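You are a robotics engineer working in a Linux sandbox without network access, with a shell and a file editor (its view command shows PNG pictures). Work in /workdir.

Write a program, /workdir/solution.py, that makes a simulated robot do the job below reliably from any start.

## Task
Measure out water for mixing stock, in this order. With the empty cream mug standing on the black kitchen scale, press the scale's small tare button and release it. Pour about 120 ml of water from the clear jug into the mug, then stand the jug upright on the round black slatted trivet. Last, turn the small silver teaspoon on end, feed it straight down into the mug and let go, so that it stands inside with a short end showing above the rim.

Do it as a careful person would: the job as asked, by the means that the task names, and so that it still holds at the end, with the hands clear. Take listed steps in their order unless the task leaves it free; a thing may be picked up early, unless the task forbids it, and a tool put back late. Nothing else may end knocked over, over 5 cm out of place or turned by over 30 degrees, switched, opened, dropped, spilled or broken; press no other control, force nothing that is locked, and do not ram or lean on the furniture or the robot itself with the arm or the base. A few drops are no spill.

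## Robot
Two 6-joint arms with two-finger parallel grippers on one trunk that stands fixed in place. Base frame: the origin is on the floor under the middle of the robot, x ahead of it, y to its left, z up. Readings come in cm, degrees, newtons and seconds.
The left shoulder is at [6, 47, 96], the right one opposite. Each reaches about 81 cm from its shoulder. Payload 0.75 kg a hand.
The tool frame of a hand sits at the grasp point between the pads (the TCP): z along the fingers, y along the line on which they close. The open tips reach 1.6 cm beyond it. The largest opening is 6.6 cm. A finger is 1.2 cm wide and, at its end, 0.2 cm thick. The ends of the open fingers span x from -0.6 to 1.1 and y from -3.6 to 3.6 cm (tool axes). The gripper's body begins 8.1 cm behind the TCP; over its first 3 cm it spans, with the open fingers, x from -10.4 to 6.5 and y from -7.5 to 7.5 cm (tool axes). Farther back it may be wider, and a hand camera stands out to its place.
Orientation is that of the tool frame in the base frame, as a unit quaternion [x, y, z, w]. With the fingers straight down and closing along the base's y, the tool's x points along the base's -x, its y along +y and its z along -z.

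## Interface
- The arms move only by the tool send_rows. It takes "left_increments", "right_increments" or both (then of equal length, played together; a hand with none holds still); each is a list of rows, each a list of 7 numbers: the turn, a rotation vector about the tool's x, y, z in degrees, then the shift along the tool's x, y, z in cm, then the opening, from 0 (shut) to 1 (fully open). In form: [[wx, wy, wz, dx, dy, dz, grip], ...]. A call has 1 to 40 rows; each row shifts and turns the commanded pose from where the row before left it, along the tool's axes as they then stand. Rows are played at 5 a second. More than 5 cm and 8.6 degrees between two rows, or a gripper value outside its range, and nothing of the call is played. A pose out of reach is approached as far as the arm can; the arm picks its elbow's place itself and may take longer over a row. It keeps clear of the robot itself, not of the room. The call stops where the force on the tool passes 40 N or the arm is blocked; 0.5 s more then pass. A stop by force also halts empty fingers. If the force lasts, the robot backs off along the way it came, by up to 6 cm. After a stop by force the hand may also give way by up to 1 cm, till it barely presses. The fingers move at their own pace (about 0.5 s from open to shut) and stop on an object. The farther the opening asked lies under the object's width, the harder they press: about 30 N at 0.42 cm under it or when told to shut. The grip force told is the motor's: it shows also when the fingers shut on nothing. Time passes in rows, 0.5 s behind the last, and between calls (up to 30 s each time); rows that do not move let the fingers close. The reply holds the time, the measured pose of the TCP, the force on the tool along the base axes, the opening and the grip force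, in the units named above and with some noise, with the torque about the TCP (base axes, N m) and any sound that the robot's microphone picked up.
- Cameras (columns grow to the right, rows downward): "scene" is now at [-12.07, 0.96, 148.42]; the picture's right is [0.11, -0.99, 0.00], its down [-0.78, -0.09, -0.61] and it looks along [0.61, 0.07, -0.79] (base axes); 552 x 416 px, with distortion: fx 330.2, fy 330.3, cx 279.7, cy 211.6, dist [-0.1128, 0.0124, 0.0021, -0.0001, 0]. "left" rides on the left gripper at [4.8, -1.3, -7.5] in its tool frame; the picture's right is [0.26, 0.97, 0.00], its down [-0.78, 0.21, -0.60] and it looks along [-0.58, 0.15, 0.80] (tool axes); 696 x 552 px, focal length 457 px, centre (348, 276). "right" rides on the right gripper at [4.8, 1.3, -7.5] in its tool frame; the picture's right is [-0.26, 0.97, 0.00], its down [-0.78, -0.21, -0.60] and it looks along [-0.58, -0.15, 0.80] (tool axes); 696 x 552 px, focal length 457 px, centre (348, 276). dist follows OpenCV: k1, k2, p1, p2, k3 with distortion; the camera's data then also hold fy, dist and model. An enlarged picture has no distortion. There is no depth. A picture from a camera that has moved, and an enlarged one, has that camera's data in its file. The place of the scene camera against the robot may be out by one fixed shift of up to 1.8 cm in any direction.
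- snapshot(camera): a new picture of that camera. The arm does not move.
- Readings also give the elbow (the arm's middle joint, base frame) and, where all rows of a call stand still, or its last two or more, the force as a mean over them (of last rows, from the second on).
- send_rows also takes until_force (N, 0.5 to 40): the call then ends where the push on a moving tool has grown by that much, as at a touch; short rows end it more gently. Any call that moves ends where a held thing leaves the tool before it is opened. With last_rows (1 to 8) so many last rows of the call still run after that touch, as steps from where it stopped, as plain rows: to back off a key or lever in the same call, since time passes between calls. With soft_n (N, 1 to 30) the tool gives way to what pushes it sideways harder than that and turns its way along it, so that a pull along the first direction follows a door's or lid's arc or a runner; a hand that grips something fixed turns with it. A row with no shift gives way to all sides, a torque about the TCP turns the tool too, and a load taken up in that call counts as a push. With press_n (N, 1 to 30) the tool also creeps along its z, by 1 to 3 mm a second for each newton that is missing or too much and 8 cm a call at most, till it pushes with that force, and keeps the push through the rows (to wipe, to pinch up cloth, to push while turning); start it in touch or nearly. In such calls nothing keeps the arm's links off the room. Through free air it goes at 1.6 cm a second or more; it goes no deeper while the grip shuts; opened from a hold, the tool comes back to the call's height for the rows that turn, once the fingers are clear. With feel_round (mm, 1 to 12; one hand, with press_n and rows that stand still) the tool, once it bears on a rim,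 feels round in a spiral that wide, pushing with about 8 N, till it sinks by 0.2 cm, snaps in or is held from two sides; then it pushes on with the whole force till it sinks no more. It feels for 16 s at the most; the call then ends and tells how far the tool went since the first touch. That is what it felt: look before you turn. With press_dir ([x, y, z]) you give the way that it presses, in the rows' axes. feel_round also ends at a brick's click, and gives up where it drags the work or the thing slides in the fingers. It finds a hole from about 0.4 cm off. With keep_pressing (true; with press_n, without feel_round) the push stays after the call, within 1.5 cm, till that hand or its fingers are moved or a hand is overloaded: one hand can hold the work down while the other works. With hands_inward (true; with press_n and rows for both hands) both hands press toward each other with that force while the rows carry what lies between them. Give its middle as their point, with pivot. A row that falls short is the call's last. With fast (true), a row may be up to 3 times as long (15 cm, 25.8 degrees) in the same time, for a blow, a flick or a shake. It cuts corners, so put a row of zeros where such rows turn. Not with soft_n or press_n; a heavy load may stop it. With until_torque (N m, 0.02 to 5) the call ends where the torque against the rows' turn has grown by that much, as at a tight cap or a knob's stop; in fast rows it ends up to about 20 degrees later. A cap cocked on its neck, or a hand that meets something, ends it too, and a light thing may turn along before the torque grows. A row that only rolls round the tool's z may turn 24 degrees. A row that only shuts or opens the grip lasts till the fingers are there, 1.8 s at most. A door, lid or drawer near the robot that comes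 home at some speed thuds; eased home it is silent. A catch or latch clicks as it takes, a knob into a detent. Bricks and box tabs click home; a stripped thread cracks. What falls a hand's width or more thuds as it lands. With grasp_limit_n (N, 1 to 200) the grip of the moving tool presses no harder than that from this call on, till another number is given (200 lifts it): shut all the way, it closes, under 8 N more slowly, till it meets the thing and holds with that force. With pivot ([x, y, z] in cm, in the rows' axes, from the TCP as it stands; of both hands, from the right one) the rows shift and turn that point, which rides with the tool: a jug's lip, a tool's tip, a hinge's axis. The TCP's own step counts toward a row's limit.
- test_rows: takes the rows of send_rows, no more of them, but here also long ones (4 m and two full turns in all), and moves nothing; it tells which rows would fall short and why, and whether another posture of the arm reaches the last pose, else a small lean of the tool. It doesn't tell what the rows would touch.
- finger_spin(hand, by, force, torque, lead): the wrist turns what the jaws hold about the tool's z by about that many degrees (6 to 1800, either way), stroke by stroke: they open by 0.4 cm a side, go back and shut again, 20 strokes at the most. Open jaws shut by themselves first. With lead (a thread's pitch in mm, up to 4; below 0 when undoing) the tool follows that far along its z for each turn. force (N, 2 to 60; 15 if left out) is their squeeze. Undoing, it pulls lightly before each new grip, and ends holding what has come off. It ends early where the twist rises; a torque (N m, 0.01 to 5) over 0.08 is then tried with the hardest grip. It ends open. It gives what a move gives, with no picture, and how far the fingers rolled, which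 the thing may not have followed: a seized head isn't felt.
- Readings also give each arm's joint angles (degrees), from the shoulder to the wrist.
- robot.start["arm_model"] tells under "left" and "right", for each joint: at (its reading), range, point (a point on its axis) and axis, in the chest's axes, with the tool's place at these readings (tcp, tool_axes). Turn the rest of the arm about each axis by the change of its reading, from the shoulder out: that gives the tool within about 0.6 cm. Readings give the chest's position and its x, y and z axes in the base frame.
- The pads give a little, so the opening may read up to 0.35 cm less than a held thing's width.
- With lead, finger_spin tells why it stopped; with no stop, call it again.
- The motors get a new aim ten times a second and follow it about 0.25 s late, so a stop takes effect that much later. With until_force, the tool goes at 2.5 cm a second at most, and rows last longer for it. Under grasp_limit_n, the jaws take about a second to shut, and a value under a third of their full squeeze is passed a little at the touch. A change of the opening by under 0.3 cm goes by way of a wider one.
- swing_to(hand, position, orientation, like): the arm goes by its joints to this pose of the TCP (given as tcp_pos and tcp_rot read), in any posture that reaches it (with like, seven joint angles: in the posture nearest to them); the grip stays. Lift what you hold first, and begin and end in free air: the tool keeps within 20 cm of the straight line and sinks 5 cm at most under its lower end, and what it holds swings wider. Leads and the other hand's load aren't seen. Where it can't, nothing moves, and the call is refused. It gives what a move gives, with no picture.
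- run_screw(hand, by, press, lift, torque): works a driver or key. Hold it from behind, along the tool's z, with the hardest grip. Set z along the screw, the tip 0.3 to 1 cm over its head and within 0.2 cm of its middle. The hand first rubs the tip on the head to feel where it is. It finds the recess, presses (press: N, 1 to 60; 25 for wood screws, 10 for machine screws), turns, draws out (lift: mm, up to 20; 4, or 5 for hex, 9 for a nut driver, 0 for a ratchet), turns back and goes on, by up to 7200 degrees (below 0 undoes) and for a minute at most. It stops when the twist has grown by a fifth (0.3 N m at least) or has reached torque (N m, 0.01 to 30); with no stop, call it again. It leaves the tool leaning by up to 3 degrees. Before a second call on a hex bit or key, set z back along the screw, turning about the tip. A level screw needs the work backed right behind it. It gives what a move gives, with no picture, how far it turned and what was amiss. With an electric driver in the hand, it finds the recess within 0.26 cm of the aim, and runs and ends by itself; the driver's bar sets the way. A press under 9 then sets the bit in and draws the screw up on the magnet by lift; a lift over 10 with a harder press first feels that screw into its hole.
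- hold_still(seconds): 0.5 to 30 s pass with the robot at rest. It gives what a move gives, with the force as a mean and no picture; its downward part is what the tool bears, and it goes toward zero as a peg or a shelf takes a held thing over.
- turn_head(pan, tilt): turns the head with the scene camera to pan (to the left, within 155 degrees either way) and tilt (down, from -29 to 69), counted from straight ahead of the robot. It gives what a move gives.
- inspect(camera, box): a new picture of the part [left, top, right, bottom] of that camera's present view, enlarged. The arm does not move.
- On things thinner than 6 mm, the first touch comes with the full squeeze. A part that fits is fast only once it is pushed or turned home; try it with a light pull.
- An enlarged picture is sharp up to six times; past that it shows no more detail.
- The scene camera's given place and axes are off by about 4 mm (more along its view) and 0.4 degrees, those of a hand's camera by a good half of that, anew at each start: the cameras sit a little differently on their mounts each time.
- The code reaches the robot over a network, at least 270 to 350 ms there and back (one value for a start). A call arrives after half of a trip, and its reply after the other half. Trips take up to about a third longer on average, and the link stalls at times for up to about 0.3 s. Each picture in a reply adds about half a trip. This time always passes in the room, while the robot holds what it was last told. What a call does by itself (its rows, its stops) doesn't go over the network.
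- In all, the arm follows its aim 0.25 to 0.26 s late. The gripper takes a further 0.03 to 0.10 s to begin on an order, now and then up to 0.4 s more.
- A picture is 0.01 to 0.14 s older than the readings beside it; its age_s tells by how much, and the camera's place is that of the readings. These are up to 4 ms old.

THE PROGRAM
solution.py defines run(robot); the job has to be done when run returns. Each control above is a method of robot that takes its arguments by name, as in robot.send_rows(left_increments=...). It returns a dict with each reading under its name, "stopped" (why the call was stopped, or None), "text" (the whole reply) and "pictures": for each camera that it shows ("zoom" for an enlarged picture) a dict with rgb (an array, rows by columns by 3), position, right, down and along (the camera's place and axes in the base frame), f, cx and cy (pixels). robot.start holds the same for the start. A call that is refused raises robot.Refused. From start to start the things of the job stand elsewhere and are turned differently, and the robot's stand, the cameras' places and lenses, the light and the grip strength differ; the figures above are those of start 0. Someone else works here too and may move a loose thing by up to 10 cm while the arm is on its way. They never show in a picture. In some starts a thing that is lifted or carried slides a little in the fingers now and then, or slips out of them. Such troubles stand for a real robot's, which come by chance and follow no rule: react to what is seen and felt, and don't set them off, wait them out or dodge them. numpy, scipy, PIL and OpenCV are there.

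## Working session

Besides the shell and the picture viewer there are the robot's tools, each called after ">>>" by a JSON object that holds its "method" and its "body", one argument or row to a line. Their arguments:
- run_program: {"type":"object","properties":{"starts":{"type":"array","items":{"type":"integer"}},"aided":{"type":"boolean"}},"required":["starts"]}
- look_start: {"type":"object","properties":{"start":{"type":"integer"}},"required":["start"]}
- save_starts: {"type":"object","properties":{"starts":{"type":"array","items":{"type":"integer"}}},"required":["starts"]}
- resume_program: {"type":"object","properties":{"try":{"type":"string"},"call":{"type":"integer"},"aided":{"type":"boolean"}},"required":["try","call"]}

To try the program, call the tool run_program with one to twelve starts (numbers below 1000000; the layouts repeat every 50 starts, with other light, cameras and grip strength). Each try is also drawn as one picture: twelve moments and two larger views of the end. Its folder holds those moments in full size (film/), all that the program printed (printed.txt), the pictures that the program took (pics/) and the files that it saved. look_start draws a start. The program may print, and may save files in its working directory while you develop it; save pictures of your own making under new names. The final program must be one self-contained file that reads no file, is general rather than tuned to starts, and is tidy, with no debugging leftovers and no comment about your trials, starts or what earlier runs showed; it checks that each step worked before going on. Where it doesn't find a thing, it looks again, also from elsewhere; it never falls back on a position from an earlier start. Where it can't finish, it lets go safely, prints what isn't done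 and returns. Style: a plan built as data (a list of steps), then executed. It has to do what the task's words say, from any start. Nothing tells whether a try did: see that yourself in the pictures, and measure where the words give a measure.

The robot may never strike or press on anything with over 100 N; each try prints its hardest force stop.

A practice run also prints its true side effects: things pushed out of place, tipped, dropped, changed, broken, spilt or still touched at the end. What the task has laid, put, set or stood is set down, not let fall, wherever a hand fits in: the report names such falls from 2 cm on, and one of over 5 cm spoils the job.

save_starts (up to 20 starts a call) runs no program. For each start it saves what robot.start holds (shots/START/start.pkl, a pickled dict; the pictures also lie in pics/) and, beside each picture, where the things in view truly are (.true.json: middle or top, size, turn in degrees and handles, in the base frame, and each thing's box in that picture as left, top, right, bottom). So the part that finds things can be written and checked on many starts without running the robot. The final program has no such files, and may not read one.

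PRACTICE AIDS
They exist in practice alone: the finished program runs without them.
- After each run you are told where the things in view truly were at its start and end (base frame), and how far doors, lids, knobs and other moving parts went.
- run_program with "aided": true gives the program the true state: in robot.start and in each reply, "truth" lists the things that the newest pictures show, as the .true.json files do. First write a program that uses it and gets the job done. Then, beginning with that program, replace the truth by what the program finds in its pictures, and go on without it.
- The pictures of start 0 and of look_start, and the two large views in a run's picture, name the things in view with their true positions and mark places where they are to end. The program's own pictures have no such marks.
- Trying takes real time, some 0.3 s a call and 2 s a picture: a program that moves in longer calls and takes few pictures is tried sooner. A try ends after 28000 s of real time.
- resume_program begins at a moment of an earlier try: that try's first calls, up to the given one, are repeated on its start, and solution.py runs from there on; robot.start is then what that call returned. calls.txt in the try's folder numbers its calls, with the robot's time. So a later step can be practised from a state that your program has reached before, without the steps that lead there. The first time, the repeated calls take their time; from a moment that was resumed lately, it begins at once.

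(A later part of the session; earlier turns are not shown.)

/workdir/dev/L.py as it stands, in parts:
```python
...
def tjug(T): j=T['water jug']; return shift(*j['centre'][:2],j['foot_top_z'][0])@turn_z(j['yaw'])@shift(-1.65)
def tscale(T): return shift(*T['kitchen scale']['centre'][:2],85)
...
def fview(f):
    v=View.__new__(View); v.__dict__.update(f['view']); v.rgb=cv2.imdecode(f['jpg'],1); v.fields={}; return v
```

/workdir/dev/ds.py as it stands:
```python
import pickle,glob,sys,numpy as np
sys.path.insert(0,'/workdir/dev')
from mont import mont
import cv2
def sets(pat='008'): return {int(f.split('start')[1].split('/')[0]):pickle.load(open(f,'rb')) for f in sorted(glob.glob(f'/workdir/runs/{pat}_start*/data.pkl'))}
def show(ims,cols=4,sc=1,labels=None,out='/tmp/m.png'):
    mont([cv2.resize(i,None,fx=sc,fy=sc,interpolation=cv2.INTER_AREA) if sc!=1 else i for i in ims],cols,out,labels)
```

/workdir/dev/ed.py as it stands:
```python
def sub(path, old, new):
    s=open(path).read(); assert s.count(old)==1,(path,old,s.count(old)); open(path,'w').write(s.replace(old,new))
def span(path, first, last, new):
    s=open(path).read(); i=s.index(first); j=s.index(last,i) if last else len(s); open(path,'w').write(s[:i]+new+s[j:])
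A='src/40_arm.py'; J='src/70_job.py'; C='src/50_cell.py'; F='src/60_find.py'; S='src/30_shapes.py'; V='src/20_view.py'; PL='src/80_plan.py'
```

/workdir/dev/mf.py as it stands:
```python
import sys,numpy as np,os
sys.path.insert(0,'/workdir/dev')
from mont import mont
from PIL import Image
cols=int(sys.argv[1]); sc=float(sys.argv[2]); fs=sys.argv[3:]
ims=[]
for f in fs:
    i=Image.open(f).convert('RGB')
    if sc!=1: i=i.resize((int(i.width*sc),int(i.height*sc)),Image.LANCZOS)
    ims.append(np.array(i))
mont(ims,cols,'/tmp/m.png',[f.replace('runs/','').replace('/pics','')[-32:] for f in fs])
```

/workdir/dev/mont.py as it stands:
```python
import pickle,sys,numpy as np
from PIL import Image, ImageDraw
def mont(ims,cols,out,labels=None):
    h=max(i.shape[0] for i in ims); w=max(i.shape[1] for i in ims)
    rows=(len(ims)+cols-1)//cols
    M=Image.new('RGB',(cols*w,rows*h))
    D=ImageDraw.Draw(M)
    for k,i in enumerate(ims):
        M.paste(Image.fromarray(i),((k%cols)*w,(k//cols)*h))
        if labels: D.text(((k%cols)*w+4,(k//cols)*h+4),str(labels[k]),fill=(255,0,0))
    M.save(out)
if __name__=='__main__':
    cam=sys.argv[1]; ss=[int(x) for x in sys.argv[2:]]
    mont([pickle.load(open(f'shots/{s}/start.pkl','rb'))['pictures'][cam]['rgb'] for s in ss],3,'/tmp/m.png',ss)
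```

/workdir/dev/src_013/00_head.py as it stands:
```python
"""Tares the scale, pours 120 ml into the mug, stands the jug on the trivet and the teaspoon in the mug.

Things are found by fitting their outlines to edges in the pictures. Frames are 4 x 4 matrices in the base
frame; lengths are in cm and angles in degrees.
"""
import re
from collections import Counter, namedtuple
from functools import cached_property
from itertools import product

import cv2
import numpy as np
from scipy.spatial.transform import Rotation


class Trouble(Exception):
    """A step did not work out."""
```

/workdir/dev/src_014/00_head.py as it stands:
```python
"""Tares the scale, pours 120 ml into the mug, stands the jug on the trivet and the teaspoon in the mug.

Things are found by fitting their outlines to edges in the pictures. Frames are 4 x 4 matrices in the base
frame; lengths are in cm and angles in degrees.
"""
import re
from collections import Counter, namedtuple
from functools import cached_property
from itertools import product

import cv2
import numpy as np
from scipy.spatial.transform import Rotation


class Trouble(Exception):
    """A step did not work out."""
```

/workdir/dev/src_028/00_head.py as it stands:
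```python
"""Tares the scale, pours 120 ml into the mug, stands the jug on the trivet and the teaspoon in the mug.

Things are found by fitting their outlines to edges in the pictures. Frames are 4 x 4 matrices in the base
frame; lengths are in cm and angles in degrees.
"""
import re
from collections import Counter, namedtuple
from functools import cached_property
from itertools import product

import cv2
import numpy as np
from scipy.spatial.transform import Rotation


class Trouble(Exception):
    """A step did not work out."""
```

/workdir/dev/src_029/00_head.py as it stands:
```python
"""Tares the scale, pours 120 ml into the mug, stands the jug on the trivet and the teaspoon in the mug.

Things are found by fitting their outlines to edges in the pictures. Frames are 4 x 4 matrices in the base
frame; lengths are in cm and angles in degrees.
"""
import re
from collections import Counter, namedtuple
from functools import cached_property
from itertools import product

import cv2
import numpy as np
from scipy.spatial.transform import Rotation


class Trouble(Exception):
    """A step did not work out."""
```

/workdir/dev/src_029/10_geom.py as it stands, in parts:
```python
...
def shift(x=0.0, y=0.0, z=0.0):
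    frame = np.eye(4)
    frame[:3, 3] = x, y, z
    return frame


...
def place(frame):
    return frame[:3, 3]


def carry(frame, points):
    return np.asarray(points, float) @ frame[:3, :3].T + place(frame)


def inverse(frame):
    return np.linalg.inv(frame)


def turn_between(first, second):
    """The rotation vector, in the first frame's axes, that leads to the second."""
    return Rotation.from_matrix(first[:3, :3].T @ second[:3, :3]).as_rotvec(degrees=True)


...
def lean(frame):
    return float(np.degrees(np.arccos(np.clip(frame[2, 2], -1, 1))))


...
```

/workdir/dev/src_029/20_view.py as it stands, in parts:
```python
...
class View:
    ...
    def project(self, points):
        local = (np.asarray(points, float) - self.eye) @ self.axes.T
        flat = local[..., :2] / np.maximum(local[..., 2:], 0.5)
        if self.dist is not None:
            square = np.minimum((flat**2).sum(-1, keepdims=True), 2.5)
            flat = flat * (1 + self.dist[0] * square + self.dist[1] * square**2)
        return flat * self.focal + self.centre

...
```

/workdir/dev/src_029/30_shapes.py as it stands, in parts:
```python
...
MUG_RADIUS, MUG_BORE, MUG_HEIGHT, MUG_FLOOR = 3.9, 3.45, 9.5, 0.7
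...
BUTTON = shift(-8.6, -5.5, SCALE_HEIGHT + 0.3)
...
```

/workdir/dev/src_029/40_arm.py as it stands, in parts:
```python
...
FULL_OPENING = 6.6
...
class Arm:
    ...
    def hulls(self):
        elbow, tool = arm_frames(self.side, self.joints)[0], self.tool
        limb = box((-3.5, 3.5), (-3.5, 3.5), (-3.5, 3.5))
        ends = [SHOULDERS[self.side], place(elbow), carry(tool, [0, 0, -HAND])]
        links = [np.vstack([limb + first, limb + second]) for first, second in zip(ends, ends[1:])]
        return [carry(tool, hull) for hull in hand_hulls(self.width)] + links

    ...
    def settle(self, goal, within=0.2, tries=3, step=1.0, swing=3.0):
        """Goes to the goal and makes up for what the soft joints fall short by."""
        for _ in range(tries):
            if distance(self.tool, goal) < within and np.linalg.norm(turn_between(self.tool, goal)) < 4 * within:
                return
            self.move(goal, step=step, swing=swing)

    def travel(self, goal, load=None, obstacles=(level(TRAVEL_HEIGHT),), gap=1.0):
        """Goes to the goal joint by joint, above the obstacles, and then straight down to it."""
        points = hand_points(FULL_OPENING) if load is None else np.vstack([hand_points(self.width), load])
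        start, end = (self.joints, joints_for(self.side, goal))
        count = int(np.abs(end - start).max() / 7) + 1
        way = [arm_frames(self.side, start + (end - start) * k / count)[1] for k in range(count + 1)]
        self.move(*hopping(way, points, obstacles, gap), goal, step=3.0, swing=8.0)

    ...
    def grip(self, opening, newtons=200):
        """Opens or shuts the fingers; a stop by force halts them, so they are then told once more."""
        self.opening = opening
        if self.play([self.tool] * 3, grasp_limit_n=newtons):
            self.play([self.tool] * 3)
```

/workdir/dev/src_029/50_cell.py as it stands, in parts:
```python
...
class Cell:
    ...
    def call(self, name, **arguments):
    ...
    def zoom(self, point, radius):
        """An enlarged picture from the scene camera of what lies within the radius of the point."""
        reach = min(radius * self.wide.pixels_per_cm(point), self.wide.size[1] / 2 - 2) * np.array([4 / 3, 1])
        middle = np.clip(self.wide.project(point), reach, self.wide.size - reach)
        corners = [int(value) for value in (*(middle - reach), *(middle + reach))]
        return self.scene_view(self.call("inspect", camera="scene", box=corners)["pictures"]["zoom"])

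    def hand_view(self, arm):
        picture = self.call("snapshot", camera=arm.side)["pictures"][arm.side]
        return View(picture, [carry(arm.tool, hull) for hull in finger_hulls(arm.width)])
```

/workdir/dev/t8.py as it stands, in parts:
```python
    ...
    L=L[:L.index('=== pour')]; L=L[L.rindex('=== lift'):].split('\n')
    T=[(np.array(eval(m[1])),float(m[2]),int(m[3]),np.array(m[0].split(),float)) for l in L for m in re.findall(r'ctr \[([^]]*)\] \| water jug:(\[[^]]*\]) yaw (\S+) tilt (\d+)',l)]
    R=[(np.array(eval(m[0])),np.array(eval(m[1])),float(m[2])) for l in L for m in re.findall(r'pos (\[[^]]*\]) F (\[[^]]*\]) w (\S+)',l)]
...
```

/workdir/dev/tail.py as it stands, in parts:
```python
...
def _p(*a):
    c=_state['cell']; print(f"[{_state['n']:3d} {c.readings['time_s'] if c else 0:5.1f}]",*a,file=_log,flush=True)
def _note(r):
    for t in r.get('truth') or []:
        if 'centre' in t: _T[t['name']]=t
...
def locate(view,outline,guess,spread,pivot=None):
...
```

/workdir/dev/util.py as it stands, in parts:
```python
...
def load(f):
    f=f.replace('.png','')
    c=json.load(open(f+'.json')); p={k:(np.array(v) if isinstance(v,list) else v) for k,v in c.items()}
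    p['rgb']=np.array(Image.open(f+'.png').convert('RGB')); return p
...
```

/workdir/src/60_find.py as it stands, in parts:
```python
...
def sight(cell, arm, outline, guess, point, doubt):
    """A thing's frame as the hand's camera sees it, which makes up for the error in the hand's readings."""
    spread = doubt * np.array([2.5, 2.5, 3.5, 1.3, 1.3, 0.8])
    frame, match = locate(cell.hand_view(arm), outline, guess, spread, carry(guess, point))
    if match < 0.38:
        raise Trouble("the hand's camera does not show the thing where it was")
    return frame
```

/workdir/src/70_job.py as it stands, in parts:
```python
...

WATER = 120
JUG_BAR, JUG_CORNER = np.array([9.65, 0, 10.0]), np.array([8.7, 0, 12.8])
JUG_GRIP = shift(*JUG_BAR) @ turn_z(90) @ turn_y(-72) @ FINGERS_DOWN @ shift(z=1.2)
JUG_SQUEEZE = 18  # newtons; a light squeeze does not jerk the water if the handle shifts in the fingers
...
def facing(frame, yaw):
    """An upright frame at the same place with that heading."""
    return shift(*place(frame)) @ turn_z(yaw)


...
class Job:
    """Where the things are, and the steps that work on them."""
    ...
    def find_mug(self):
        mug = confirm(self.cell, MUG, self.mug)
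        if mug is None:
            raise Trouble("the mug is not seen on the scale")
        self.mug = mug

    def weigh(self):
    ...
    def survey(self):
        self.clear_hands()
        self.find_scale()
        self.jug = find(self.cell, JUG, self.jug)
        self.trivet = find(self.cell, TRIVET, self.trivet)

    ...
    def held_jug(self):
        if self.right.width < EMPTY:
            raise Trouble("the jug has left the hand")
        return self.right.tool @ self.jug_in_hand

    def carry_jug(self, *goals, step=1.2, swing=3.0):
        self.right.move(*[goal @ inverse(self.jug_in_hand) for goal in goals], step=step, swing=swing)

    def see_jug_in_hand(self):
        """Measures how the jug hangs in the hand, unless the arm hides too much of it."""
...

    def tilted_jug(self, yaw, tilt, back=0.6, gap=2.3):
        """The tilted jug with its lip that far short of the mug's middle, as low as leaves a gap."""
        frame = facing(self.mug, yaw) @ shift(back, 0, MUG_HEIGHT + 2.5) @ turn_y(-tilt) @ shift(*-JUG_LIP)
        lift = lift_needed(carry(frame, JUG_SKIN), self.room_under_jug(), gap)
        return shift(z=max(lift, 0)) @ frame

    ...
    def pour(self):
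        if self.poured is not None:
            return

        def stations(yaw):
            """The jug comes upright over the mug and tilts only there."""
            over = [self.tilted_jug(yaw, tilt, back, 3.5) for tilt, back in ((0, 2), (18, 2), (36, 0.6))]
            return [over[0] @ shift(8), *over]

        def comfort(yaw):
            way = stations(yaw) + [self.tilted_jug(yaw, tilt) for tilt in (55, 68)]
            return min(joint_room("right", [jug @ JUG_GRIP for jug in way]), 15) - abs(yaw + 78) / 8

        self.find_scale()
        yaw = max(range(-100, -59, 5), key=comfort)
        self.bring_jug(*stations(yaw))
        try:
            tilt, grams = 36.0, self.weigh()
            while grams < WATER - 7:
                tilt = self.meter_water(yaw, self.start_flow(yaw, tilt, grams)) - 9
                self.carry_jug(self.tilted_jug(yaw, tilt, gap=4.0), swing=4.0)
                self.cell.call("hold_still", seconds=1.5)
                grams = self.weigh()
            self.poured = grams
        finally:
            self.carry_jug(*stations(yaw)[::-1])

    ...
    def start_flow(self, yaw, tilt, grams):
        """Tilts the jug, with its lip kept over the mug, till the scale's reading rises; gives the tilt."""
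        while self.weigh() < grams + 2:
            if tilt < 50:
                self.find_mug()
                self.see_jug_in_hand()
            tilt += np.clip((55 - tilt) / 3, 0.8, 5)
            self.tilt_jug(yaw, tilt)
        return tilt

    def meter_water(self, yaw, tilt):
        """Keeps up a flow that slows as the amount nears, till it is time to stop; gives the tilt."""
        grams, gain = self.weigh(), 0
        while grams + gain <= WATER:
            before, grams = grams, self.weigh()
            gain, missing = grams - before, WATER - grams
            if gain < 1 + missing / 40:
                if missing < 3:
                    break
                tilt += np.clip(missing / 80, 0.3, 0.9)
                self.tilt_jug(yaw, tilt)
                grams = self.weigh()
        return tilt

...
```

```bash
cd /workdir && cat > /tmp/e3.py <<'E'
exec(open('dev/ed.py').read())
sub('src/00_head.py','from functools import cached_property','from functools import cached_property, partial')
sub(J,'''    def tilted_jug(self, yaw, tilt, back=0.6, gap=2.3):
        """The tilted jug with its lip that far short of the mug's middle, as low as leaves a gap."""
        frame = facing(self.mug, yaw) @ shift(back, 0, MUG_HEIGHT + 2.5)''','''    def tilted_jug(self, yaw, tilt, gap, back=0.6):
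        """The tilted jug as low as leaves the gap, with its lip that far short of the mug's middle."""
        frame = facing(self.mug, yaw) @ shift(back, 0, MUG_HEIGHT + 2.0)''')
sub(J,"self.tilted_jug(yaw, tilt, back, 3.5) for","self.tilted_jug(yaw, tilt, 3.5, back) for")
sub(J,"[self.tilted_jug(yaw, tilt) for tilt in (55, 68)]","[self.tilted_jug(yaw, tilt, POURING_GAP) for tilt in (55, 68)]")
span(J,"            tilt, grams = 36.0, self.weigh()","        grams, gain = self.weigh(), 0",'''            grams, gap = self.weigh(), POURING_GAP
            while grams < WATER - 7:
                jug_at = partial(self.tilted_jug, yaw, gap=gap)
                tilt = self.meter_water(jug_at, self.start_flow(jug_at, grams))
                self.carry_jug(self.tilted_jug(yaw, tilt - 9, 4.0), swing=4.0)
                self.cell.call("hold_still", seconds=1.5)
                grams, gap = self.weigh(), gap + 0.7  # a jug that touched the mug made the scale read too high
            self.poured = grams
        finally:
            self.carry_jug(*stations(yaw)[::-1])

    def tilt_jug(self, jug):
        if lean(jug) > 85:
            raise Trouble("the jug gives no more water")
        self.held_jug()
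        self.carry_jug(jug, swing=2.0)

    def start_flow(self, jug_at, grams):
        """Tilts the jug, with its lip kept over the mug, till the scale's reading rises; gives the tilt."""
        while True:
            self.find_mug()
            self.see_jug_in_hand()
            tilt = lean(self.held_jug())
            tilt += np.clip((55 - tilt) / 3, 0.9, 5)
            self.tilt_jug(jug_at(tilt))
            if self.weigh() >= grams + 2:
                return tilt

    def meter_water(self, jug_at, tilt):
        """Keeps up a flow that slows as the amount nears, till it is time to stop; gives the tilt."""
''')
sub(J,"                self.tilt_jug(yaw, tilt)\n","                self.tilt_jug(jug_at(tilt))\n")
sub(J,"WATER = 120\n","WATER = 120\nPOURING_GAP = 1.6\n")
E
python3 /tmp/e3.py; cat > dev/exp.py <<'E'

def run(robot):
    j=Job(robot); _state['cell']=j.cell; _note(robot.start)
    j.survey()
    arm,jug=j.right,j.jug
    arm.opening = FULL_OPENING
    arm.travel(jug @ shift(-1.5) @ JUG_GRIP @ shift(z=-13.5))
    for inward, back, doubt in ((1.5, 13.5, 1.0), (0, 8.3, 0.5)):
        arm.settle(jug @ shift(-inward) @ JUG_GRIP @ shift(z=-back))
        jug = sight(j.cell, arm, jug_outline, jug, JUG_BAR, doubt)
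    arm.opening = 3.0
    for back in (5.3,3.5,2.5,1.5,0.7,0):
        arm.settle(jug @ JUG_GRIP @ shift(z=-back))
        v=j.cell.zoom(carry(j.jug,[6,0,11]),8); cv2.imwrite(f'a{53-int(back*10):02d}.jpg',v.rgb[...,::-1])
        v=j.cell.hand_view(arm); f,m=locate(v,jug_outline,jug,0.4*np.array([2.5,2.5,3.5,1.3,1.3,0.8]),carry(jug,JUG_BAR))
        _p('back',back,'tool in jug',place(inverse(f)@arm.tool),'planned',place(inverse(jug)@arm.tool))
    arm.grip(0,JUG_SQUEEZE)
    v=j.cell.zoom(carry(j.jug,[6,0,11]),8); cv2.imwrite(f'a99.jpg',v.rgb[...,::-1])
    v=j.cell.hand_view(arm); f,m=locate(v,jug_outline,jug,0.4*np.array([2.5,2.5,3.5,1.3,1.3,0.8]),carry(jug,JUG_BAR))
E
./build.sh dev/tail.py dev/exp.py; grep "=== lift" runs/030_start{35,29}/log.txt
```

```text
1370 lines
runs/030_start35/log.txt:[ 45  82.0] === lift the jug
runs/030_start29/log.txt:[ 26  43.6] === lift the jug
```

>>> {"method": "resume_program", "body": {
  "try": "030_start35",
  "call": 45,
  "aided": true
}}

```text
start 35: the program ran to its end; ended at 131 s after 43 calls; force stops 0; side effects: water jug is still touched; picture: runs/031_start35/film.png
truly, at the start (base frame, cm): kitchen scale tare button middle [30.4, 1.2, 86.9], slid to -0.0 (shut 0.0, open 0.2); water jug middle [30.8, -24.3, 92.2], turned -63.0 degrees; mug middle [40.8, 4.9, 91.5], turned -90.0 degrees; trivet middle [58.9, -16.2, 85.9], turned 25.0 degrees; teaspoon middle [37.3, 25.0, 85.7], turned 88.0 degrees; kitchen scale middle [39.0, 6.7, 85.9], turned -90.0 degrees; heat knob middle [53.0, 35.8, 88.2], turned to -0.0 degrees (shut 0.0, open -250.0)
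truly, at the end (base frame, cm): kitchen scale tare button middle [30.4, 1.2, 86.9], slid to -0.0 (shut 0.0, open 0.2); water jug middle [31.4, -24.9, 92.2], turned -102.0 degrees; mug middle [40.8, 4.9, 91.5], turned -90.0 degrees; trivet middle [58.9, -16.2, 85.9], turned 25.0 degrees; teaspoon middle [37.3, 25.0, 85.7], turned 88.0 degrees; heat knob middle [53.0, 35.8, 88.2], turned to -0.0 degrees (shut 0.0, open -250.0); kitchen scale middle [39.0, 6.7, 85.9], turned -90.0 degrees
truly, parts that move: kitchen scale tare button slides from 0 (shut) to 2 (open) mm: -0 at the start, -0 to 2 on the way, -0 at the end; heat knob turns from 0 (shut) to -250 (open) degrees: -0 at the start, -0 to -0 on the way, -0 at the end; packet drawer slides from 0 (shut) to 330 (open) mm: 0 at the start, 0 to 0 on the way, 0 at the end
```

```bash
cd /workdir && d=runs/031_start35; tail -42 $d/log.txt | grep -E "back|fit|rows" | sed 's/ q .*//; s/| water jug/|/' | cut -c1-200 | tail -32; ls $d | tr '\n' ' '; python3 dev/mf.py 4 0.68 $d/a00.jpg $d/a28.jpg $d/a53.jpg $d/a99.jpg $(ls $d/fit*jug.jpg | tail -7 | sed -n '1p;3p;6p;7p')
```

```text
[ 11  93.3] fit#3 trivet m=0.85 at [ 58.7 -16.4  85. ] yaw -13 lean 0 moved [ 0.7 -0.4  0. ] [0. 0. 0.]  | trivet:[58.9, -16.2, 85.9] yaw 25.0 tilt 0 z [85.0, 86.8]
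[ 12 100.4]   right rows 25 pos [15.81, -27.41, 99.46] F [-3.2, 2.5, 6.1] w 6.58
[ 13 101.4]   right rows 1 pos [15.79, -27.46, 98.74] F [-2.6, 2.4, 7.9] w 6.58
[ 14 101.4] fit#4 jug m=0.57 at [ 30.8 -20.   87. ] yaw -105 lean 2 moved [1.4 2.5 1.8] [ 0.1  1.5 -0.2] ctr [ 30.3 -21.8  94.2] |:[29.4, -24.3, 92.2] yaw -106.0 tilt 0 z [85.0, 99.5]
[ 15 104.4]   right rows 6 pos [21.5, -27.92, 98.42] F [-4.6, 13.8, -4.5] w 6.58
[ 16 105.4]   right rows 1 pos [21.62, -27.92, 98.88] F [-2.6, 8.7, -5.8] w 6.58
[ 17 105.4] fit#5 jug m=0.52 at [ 31.  -20.6  86.9] yaw -106 lean 1 moved [ 0.2 -0.5 -0.1] [-0.  -0.2 -0.1] ctr [ 30.5 -22.3  94.1] |:[29.4, -24.3, 92.2] yaw -106.0 tilt 0 z [85.0, 99.5]
[ 18 108.1]   right rows 4 pos [24.5, -28.87, 97.94] F [-3.0, 14.2, -4.9] w 2.98
[ 19 109.1]   right rows 1 pos [24.66, -29.01, 97.88] F [-1.5, 11.2, -4.0] w 2.98
[ 21 109.1] fit#6 jug m=0.36 at [ 30.9 -20.8  86.7] yaw -105 lean 1 moved [-0.1 -0.2 -0.1] [-0.1 -0.4  0. ] ctr [ 30.4 -22.5  94. ] |:[29.4, -24.3, 92.2] yaw -106.0 tilt 0 z [85.0, 99.5]
[ 21 109.1] back 5.3 tool in jug [ 9.4 -3.8 11.3] planned [ 9.6 -3.8 11.2]
[ 22 112.0]   right rows 2 pos [26.25, -29.58, 97.62] F [-2.4, 8.7, 0.7] w 2.98
[ 23 113.0]   right rows 1 pos [26.31, -29.53, 97.52] F [-1.4, 5.9, 2.8] w 2.98
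[ 25 113.0] fit#7 jug m=0.31 at [ 30.8 -20.9  86.6] yaw -105 lean 1 moved [-0.2 -0.2 -0.2] [-0.  -0.5  0.1] ctr [ 30.3 -22.6  93.9] |:[29.4, -24.3, 92.2] yaw -106.0 tilt 0 z [85.0, 99.5]
[ 25 113.0] back 3.5 tool in jug [ 9.4 -2.  11. ] planned [ 9.6 -2.1 10.9]
[ 26 115.6]   right rows 1 pos [27.05, -29.86, 97.21] F [-2.6, 2.7, 7.5] w 2.98
[ 27 116.7]   right rows 1 pos [27.2, -29.82, 97.03] F [-2.6, 0.2, 6.4] w 2.98
[ 29 116.7] fit#8 jug m=0.36 at [ 30.7 -20.9  86.5] yaw -105 lean 1 moved [-0.3 -0.2 -0.2] [-0.1 -0.7  0.1] ctr [ 30.2 -22.6  93.8] |:[29.4, -24.3, 92.2] yaw -106.0 tilt 0 z [85.0, 99.5]
[ 29 116.7] back 2.5 tool in jug [ 9.4 -1.  10.6] planned [ 9.7 -1.2 10.4]
[ 30 119.2]   right rows 1 pos [27.97, -30.13, 96.81] F [-4.6, -0.4, 7.2] w 2.95
[ 32 119.2] fit#9 jug m=0.31 at [ 31.3 -20.9  86.4] yaw -106 lean 1 moved [ 0.3 -0.2 -0.4] [-0.1 -0.5 -0.1] ctr [ 30.8 -22.5  93.6] |:[29.8, -24.3, 92.2] yaw -102.0 tilt 0 z [85.0, 99.5]
[ 32 119.2] back 1.5 tool in jug [ 9.7 -0.7 10.6] planned [ 9.8 -0.4 10.1]
[ 33 121.8]   right rows 1 pos [28.82, -30.05, 96.58] F [-3.9, 0.4, 6.7] w 2.95
[ 35 121.8] fit#10 jug m=0.32 at [ 32.1 -20.8  86.3] yaw -106 lean 1 moved [ 1.  -0.1 -0.5] [-0.  -0.7 -0.5] ctr [ 31.6 -22.4  93.5] |:[30.5, -24.1, 92.2] yaw -101.0 tilt 0 z [85.0, 99.5]
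[ 35 121.8] back 0.7 tool in jug [ 9.7 -0.5 10.4] planned [9.5 0.4 9.9]
[ 36 124.3]   right rows 1 pos [29.46, -30.16, 96.41] F [-5.8, 2.7, 10.5] w 2.98
[ 37 125.3]   right rows 1 pos [29.56, -30.2, 96.21] F [-4.9, 2.3, 10.7] w 2.98
[ 38 126.3]   right rows 1 pos [29.5, -30.55, 96.07] F [0.6, 1.5, 4.5] w 2.98
[ 40 126.3] fit#11 jug m=0.11 at [ 32.2 -20.5  86.8] yaw -106 lean 1 moved [ 1.1  0.2 -0. ] [ 0.1 -0.2 -0.5] ctr [ 31.7 -22.2  94. ] |:[31.5, -24.2, 92.2] yaw -100.0 tilt 0 z [85.0, 99.5]
[ 40 126.3] back 0 tool in jug [10.3  0.2  9.5] planned [9.8 1.2 9.4]
[ 41 130.0]   right rows 3 pos [29.49, -30.63, 95.98] F [0.4, 0.8, 1.7] w 1.05
[ 43 130.0] fit#12 jug m=0.07 at [ 31.1 -20.8  86.8] yaw -106 lean 1 moved [ 0.1 -0.2 -0. ] [-0.  -0.2 -0.2] ctr [ 30.6 -22.6  94.1] |:[31.4, -24.9, 92.2] yaw -102.0 tilt 0 z [85.0, 99.5]
a00.jpg a18.jpg a28.jpg a38.jpg a46.jpg a53.jpg a99.jpg calls.txt film film.png fit000_panel.jpg fit001_mug.jpg fit002_jug.jpg fit003_trivet.jpg fit004_jug.jpg fit005_jug.jpg fit006_jug.jpg fit007_jug.jpg fit008_jug.jpg fit009_jug.jpg fit010_jug.jpg fit011_jug.jpg fit012_jug.jpg log.txt pics printed.txt solution.py 
```

View /tmp/m.png

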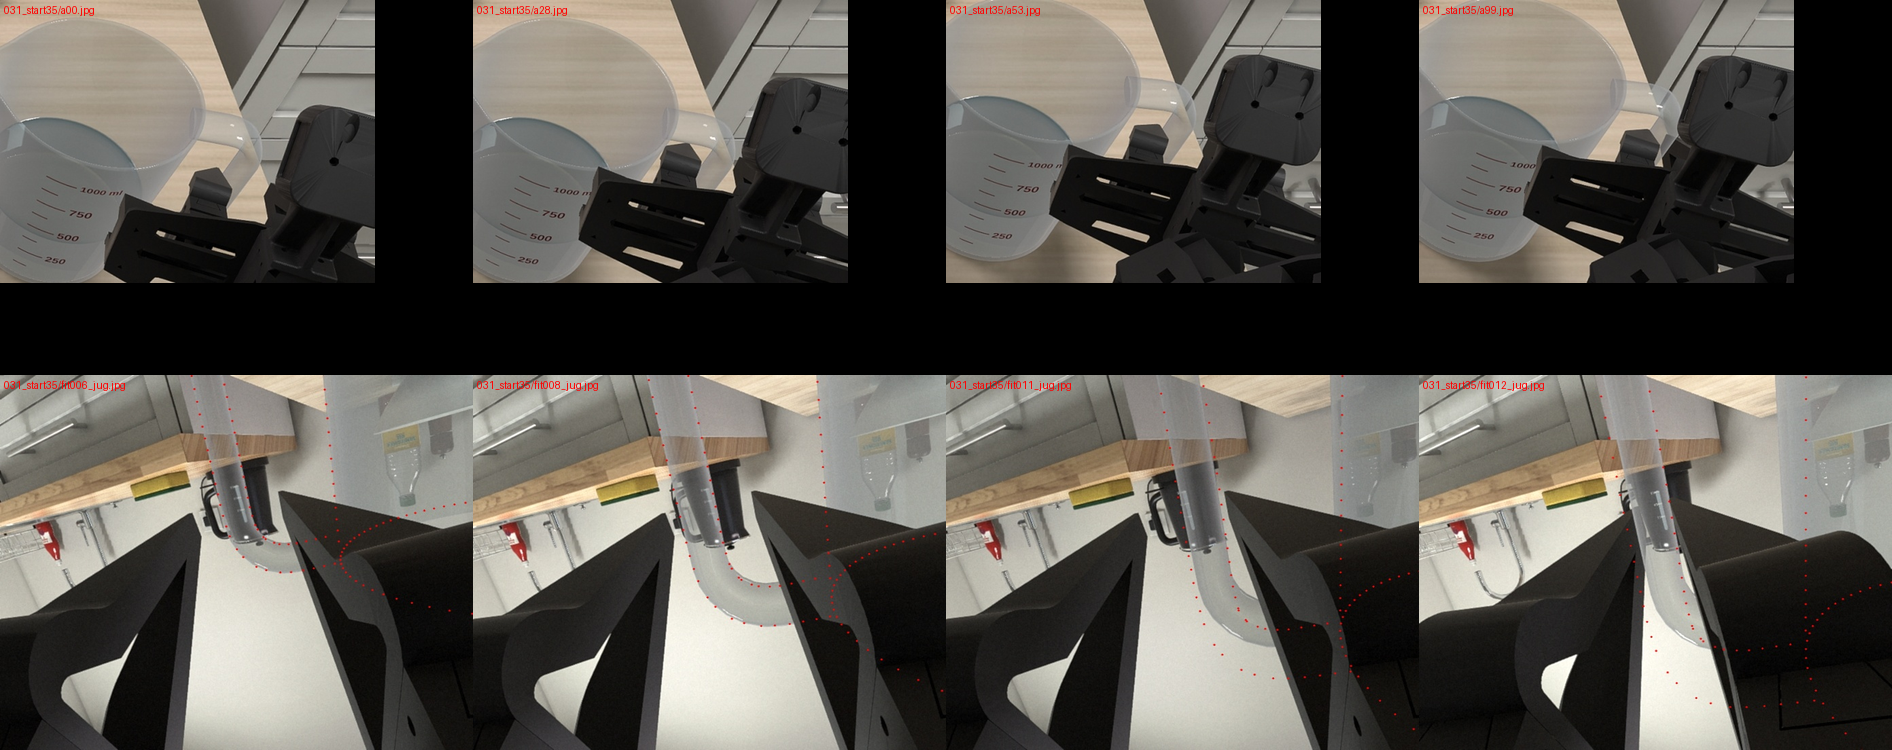

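```bash
cd /workdir && cat > dev/t11.py <<'E'
exec(open('dev/L.py').read())
import re
CAM={'left':np.array([4.8,-1.3,-7.5]),'right':np.array([4.8,1.3,-7.5])}
AX={'left':np.array([[0.26,0.97,0],[-0.78,0.21,-0.6],[-0.58,0.15,0.8]]),'right':np.array([[-0.26,0.97,0],[-0.78,-0.21,-0.6],[-0.58,-0.15,0.8]])}
def tool_of(view,side):
    R=view['axes'].T@AX[side]; U,_,Vt=np.linalg.svd(R); R=U@Vt
    T=np.eye(4); T[:3,:3]=R; T[:3,3]=view['eye']-R@CAM[side]; return T
if __name__=='__main__':
  rows=[]; seen=set()
  for d in sorted(glob.glob('runs/01[234]_start*')+glob.glob('runs/024_start*')+glob.glob('runs/030_start*'),reverse=True):
    n=d.split('start')[1]
    if n in seen: continue
    try: fits=pickle.load(open(d+'/fits.pkl','rb'))
    except Exception: continue
    F=[f for f in fits if f['nm']=='panel' and f['view']['eye'][2]<130]
    if not F or 'kitchen scale' not in F[0]['T'] or F[0]['jpg'] is None: continue
    seen.add(n); f=F[0]; v=fview(f); true=tscale(f['T'])
    L=open(d+'/log.txt').read(); side=re.findall(r'(left|right) rows',L.split('=== tare')[1])[0]
    fr,m=locate(v,panel_outline,f['frame'],[5,5,5,1.5,1.5,1.5],carry(f['frame'],place(BUTTON)))
    T=tool_of(f['view'],side); D=inverse(T)@fr@inverse(true)@T
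    w=turn_between(np.eye(4),D); rows.append([*w,*place(D)]); print(n,side,round(m,2),w,place(D))
  R=np.array(rows); print('std',R.std(0),'mean',R.mean(0)); print(np.corrcoef(R.T))
  for a,b in((1,3),(0,4)):
      k=np.polyfit(np.radians(R[:,a]),R[:,b],1); print(a,b,k,(R[:,b]-np.polyval(k,np.radians(R[:,a]))).std())
E
python3 dev/t11.py
```

```text
72 left 0.79 [ 0.55  1.02 -2.82] [0.06 0.44 0.24]
68 left 0.75 [-2.33 -0.69  2.6 ] [ 0.08  0.46 -0.09]
60 left 0.78 [ 0.51  1.24 -2.18] [ 0.29  0.13 -0.28]
57 left 0.72 [-3.51 -0.96  0.41] [-0.77  0.87  0.51]
52 left 0.77 [-0.69 -0.11 -1.89] [0.06 0.19 0.28]
39 left 0.77 [-2.45 -3.25 -1.77] [-0.57  0.35  0.5 ]
37 right 0.81 [ 1.56 -4.14 -7.22] [ 0.08  0.29 -0.79]
36 left 0.8 [-0.8  -6.88  5.81] [-0.03 -1.44 -0.42]
35 left 0.79 [ 2.45  3.47 -2.97] [ 0.84 -0.04  0.11]
32 left 0.81 [ 0.32  0.74 -1.15] [ 0.2  -0.05 -0.11]
29 left 0.8 [ 0.48  0.18 -1.8 ] [ 0.24 -0.29 -0.22]
25 right 0.8 [-0.2  -1.49  1.19] [ 0.59  0.16 -0.17]
34 left 0.81 [ 0.64  0.72 -1.6 ] [ 0.63 -0.07 -0.43]
33 left 0.79 [ 0.42  1.23 -6.45] [0.25 0.11 0.15]
31 right 0.76 [-1.25  0.75  2.68] [ 0.37  0.21 -0.24]
20 left 0.79 [ 0.45  1.75 -0.98] [0.44 0.38 0.12]
16 right 0.79 [ 0.03 -2.67  0.7 ] [-0.1   0.29 -0.22]
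12 right 0.76 [-0.96 -2.3  -0.93] [ 0.89  0.66 -0.05]
7 left 0.81 [-3.53 -0.95  0.35] [-1.06  1.1   0.55]
30 left 0.82 [-1.53 -0.96 -3.46] [-0.3   0.2   0.32]
3 right 0.8 [ 1.86 -0.52  1.62] [-0.58 -0.86 -0.08]
28 right 0.76 [-0.22 -1.62  0.22] [ 0.16 -0.16  0.64]
27 left 0.77 [ 0.27 -2.65 -1.19] [ 0.19 -0.71 -0.38]
26 left 0.82 [-2.26 -1.76  0.41] [ 0.22 -0.1   0.02]
24 left 0.73 [ 1.49  2.78 -0.91] [ 1.14 -0.06 -0.28]
23 left 0.8 [-0.27 -1.12  2.72] [ 0.04  0.07 -0.24]
19 left 0.8 [-0.49  5.91 -2.62] [0.73 0.85 0.22]
5 left 0.8 [-2.04  0.   -0.18] [-0.29  0.83  0.6 ]
22 right 0.81 [ 0.75 -0.89 -0.92] [ 0.16 -0.35 -0.45]
21 right 0.8 [-0.18 -4.54  1.62] [ 0.27  0.85 -0.62]
18 left 0.79 [-1.59 -1.01  2.28] [-0.17  0.39  0.41]
17 left 0.79 [ 1.01 -1.37  1.73] [ 0.53 -0.56 -0.32]
15 left 0.78 [-0.5  -3.81  2.64] [-0.19 -0.99 -0.46]
13 right 0.78 [ 2.65 -1.16 -2.4 ] [-0.26 -0.73  0.44]
11 right 0.72 [-0.31 -0.66  2.54] [ 0.69  0.03 -0.14]
9 left 0.65 [-0.4  -3.06 -0.02] [ 0.12 -0.56 -0.01]
8 right 0.77 [-0.28 -3.12 -0.78] [-0.23  0.6  -0.29]
6 left 0.85 [-1.22  3.39 -8.44] [0.19 0.61 0.46]
4 right 0.6 [-0.47 -3.59 -0.56] [ 0.02  0.67 -0.16]
38 left 0.69 [-1.96  0.71 -0.19] [0.21 0.26 0.11]
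2 right 0.6 [-2.25 -2.8   2.  ] [ 0.04  1.15 -0.64]
14 right 0.43 [-2.05 -2.29  3.37] [ 0.24  0.84 -0.4 ]
10 right 0.79 [ 2.48 -0.4  -2.38] [-0.9  -0.72  0.38]
1 right 0.67 [-0.3   0.41 -0.44] [-0.27 -0.41 -0.33]
0 left 0.74 [-3.93 -3.46  2.12] [-1.2   0.56  0.78]
std [1.54 2.33 2.72 0.49 0.58 0.38] mean [-0.45 -0.89 -0.43  0.07  0.12 -0.02]
[[ 1.    0.23 -0.34  0.39 -0.56 -0.33]
 [ 0.23  1.   -0.46  0.37  0.17  0.29]
 [-0.34 -0.46  1.   -0.1  -0.13 -0.2 ]
 [ 0.39  0.37 -0.1   1.   -0.03 -0.45]
 [-0.56  0.17 -0.13 -0.03  1.    0.22]
 [-0.33  0.29 -0.2  -0.45  0.22  1.  ]]
1 3 [4.46 0.14] 0.45137757521560096
0 4 [-12.03   0.03] 0.4794349451135082
```

```bash
cd /workdir && cat > dev/t12.py <<'E'
__name__='x'
exec(open('dev/t11.py').read())
for d in sorted(glob.glob('runs/030_start*')):
    fits=pickle.load(open(d+'/fits.pkl','rb'))
    F=[f for f in fits if f['nm']=='jug' and f['view']['eye'][2]<130][-2:]
    true=tjug(F[0]['T'])
    for f in F:
        v=fview(f); T=tool_of(f['view'],'right')
        out=[]
        for fr,m in ((f['frame'],f['match']),locate(v,jug_outline,true,[4,4,4,0.6,0.6,0.6],place(T)),locate(v,jug_outline,f['frame'],[6,6,6,1.5,1.5,1.5],carry(f['frame'],JUG_BAR))):
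            D=inverse(T)@fr@inverse(true)@T; out.append(f"m{m:.2f} w{turn_between(np.eye(4),D).round(0)} d{place(D).round(1)}")
        print(d[-2:],' | '.join(out))
E
python3 dev/t12.py
```

```text
25 m0.61 w[-1. -1.  1.] d[ 0.4 -0.1 -0. ] | m0.62 w[-1. -0.  1.] d[ 0.3 -0.2 -0. ] | m0.63 w[-4. -0.  1.] d[ 0.4 -0.7 -0.1]
25 m0.56 w[-2. -0.  1.] d[ 0.3 -0.2  0.1] | m0.56 w[-1.  1.  1.] d[ 0.  -0.1  0.1] | m0.58 w[-2.  1.  0.] d[ 0.1 -0.2  0.2]
29 m0.45 w[-0. -0. -2.] d[-1.2  2.8 -1.3] | m0.50 w[-8. -6. -4.] d[-0.5  1.  -0.2] | m0.48 w[-2. -0. -3.] d[-1.5  2.5 -0.9]
29 m0.48 w[-0. -0. -2.] d[-1.4  2.4 -0.9] | m0.54 w[-8. -5. -5.] d[-0.8  1.3 -0.8] | m0.56 w[-3.  1. -3.] d[-1.7  2.  -0.7]
32 m0.61 w[-1.  4. -3.] d[ 1.1 -2.  -0.1] | m0.58 w[ 5.  4. -1.] d[ 0.9 -0.8 -0. ] | m0.63 w[-1.  4. -3.] d[ 1.1 -2.1 -0.1]
32 m0.57 w[-0.  4. -3.] d[ 0.9 -1.8  0.4] | m0.56 w[ 2.  5. -2.] d[ 0.7 -1.4  0.1] | m0.60 w[ 0.  5. -3.] d[ 0.6 -1.7  0.4]
35 m0.54 w[-1. -0.  1.] d[-1.7  2.3 -0.4] | m0.54 w[-7. -6. -0.] d[-0.7  0.9  0.3] | m0.59 w[-4.  1.  0.] d[-2.3  1.7  0.1]
35 m0.55 w[-1. -0.  1.] d[-1.7  2.1  0. ] | m0.55 w[-8. -5. -1.] d[-1.2  1.2  0.1] | m0.58 w[-4.  1. -0.] d[-2.   1.6  0.3]
36 m0.59 w[0. 2. 1.] d[ 0.7 -2.1  0.5] | m0.56 w[5. 2. 3.] d[ 0.7 -0.9  0. ] | m0.58 w[1. 2. 2.] d[ 0.7 -2.   0.5]
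36 m0.54 w[0. 2. 2.] d[ 0.4 -1.9  0.7] | m0.53 w[4. 3. 2.] d[ 0.3 -1.5  0.4] | m0.56 w[0. 2. 1.] d[ 0.2 -1.9  1. ]
37 m0.53 w[-1. -0. -3.] d[-1.1  1.8 -1.1] | m0.57 w[-5. -5. -6.] d[-0.5  0.8 -0.6] | m0.61 w[-2.  0. -5.] d[-1.4  1.6 -0.8]
37 m0.56 w[-1. -0. -4.] d[-1.2  1.5 -1. ] | m0.59 w[-5. -4. -6.] d[-0.8  1.  -0.7] | m0.61 w[-3. -1. -6.] d[-1.3  1.3 -0.7]
39 m0.57 w[-1.  1. -1.] d[ 0.1 -1.7  0.4] | m0.53 w[3. 1. 0.] d[ 0.1 -0.8 -0. ] | m0.57 w[-1.  1. -1.] d[ 0.1 -1.7  0.4]
39 m0.53 w[-1.  1. -1.] d[-0.2 -1.4  0.7] | m0.50 w[ 3.  2. -0.] d[-0.  -1.   0.3] | m0.56 w[-1.  4. -2.] d[-0.5 -1.4  0.8]
52 m0.54 w[-3. -1.  2.] d[ 0.4  0.8 -0.3] | m0.56 w[-6. -0.  2.] d[ 0.2  0.3 -0.2] | m0.57 w[-7. -1.  2.] d[ 0.4  0.1 -0.2]
52 m0.58 w[-4. -1.  2.] d[ 0.3  0.8 -0.4] | m0.59 w[-5.  1.  1.] d[-0.1  0.7 -0.3] | m0.61 w[-4.  2.  2.] d[-0.1  0.8 -0.4]
57 m0.66 w[-2. -1.  2.] d[-0.6 -0.7  0.7] | m0.63 w[-0. -1.  3.] d[-0.4 -0.3  0.2] | m0.69 w[-3. -1.  2.] d[-0.8 -1.1  1.3]
57 m0.59 w[-2. -1.  2.] d[-0.9 -0.5  1.3] | m0.48 w[ 2. -2.  4.] d[-0.5 -0.1  0.7] | m0.60 w[-3. -2.  2.] d[-1.  -0.6  1.6]
60 m0.59 w[-1. -2. -2.] d[-0.6 -1.   0.1] | m0.58 w[ 1. -2. -2.] d[-0.5 -0.5  0. ] | m0.63 w[-3. -3. -4.] d[-0.7 -1.6  0.5]
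60 m0.48 w[-1. -2. -3.] d[-1.  -0.8  1. ] | m0.34 w[ 3. -2. -0.] d[-0.5 -0.5  0.2] | m0.51 w[-1. -1. -3.] d[-1.3 -0.8  1.2]
68 m0.59 w[-1. -3. -2.] d[-0.7 -1.   0.2] | m0.57 w[ 1. -3. -0.] d[-0.6 -0.4  0. ] | m0.69 w[-4. -3. -3.] d[-1.1 -1.7  1.2]
68 m0.52 w[-1. -3. -2.] d[-1.1 -0.8  1.2] | m0.40 w[ 2. -3.  1.] d[-0.5 -0.4  0.3] | m0.58 w[-2. -4. -3.] d[-1.3 -1.   1.7]
72 m0.58 w[-1.  0. -1.] d[-0.6 -1.   0.6] | m0.53 w[ 1.  0. -0.] d[-0.5 -0.5  0.3] | m0.60 w[-3. -0. -2.] d[-0.6 -1.3  0.7]
72 m0.51 w[-1.  0. -2.] d[-0.8 -0.8  0.9] | m0.45 w[ 2. -1. -1.] d[-0.4 -0.4  0.3] | m0.52 w[-2.  2. -2.] d[-1.1 -0.9  1. ]
```

```bash
cd /workdir && cat > /tmp/t13.py <<'E'
exec(open('dev/L.py').read())
from mont import mont
import re
ims=[]
for n in (35,29,52,32):
    d=f'runs/030_start{n}'; fits=pickle.load(open(d+'/fits.pkl','rb'))
    k=max(i for i,f in enumerate(fits) if f['nm']=='jug' and f['view']['eye'][2]<130)+1
    f=fits[k]; v=fview(f); s=2; im=cv2.resize(np.clip((v.rgb/255.)**0.55*255,0,255).astype(np.uint8),None,fx=s,fy=s,interpolation=cv2.INTER_CUBIC)
    H=v.hulls[9:]
    for h,col in zip(H[:6],[(255,0,0),(255,0,0),(0,255,0),(255,255,0),(0,255,255),(255,0,255)]):
        if col in((255,255,0),(0,255,255)): continue
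        p=(v.project(h)+.5)*s
        for o in range(0,len(h),8):
          for a in range(8):
            for b in (1,2,4):
                if not a&b: cv2.line(im,tuple(p[o+a].astype(int)),tuple(p[o+a+b].astype(int)),col,1,cv2.LINE_AA)
    c=(v.project(carry(f['frame'],[9,0,12]))*s).astype(int)
    ims.append(im[max(c[1]-280,0):c[1]+280,max(c[0]-350,0):c[0]+350].copy())
mont(ims,2,'/tmp/m.png',['35','29','52','32'])
E
python3 /tmp/t13.py
```

```text
(no output)
```

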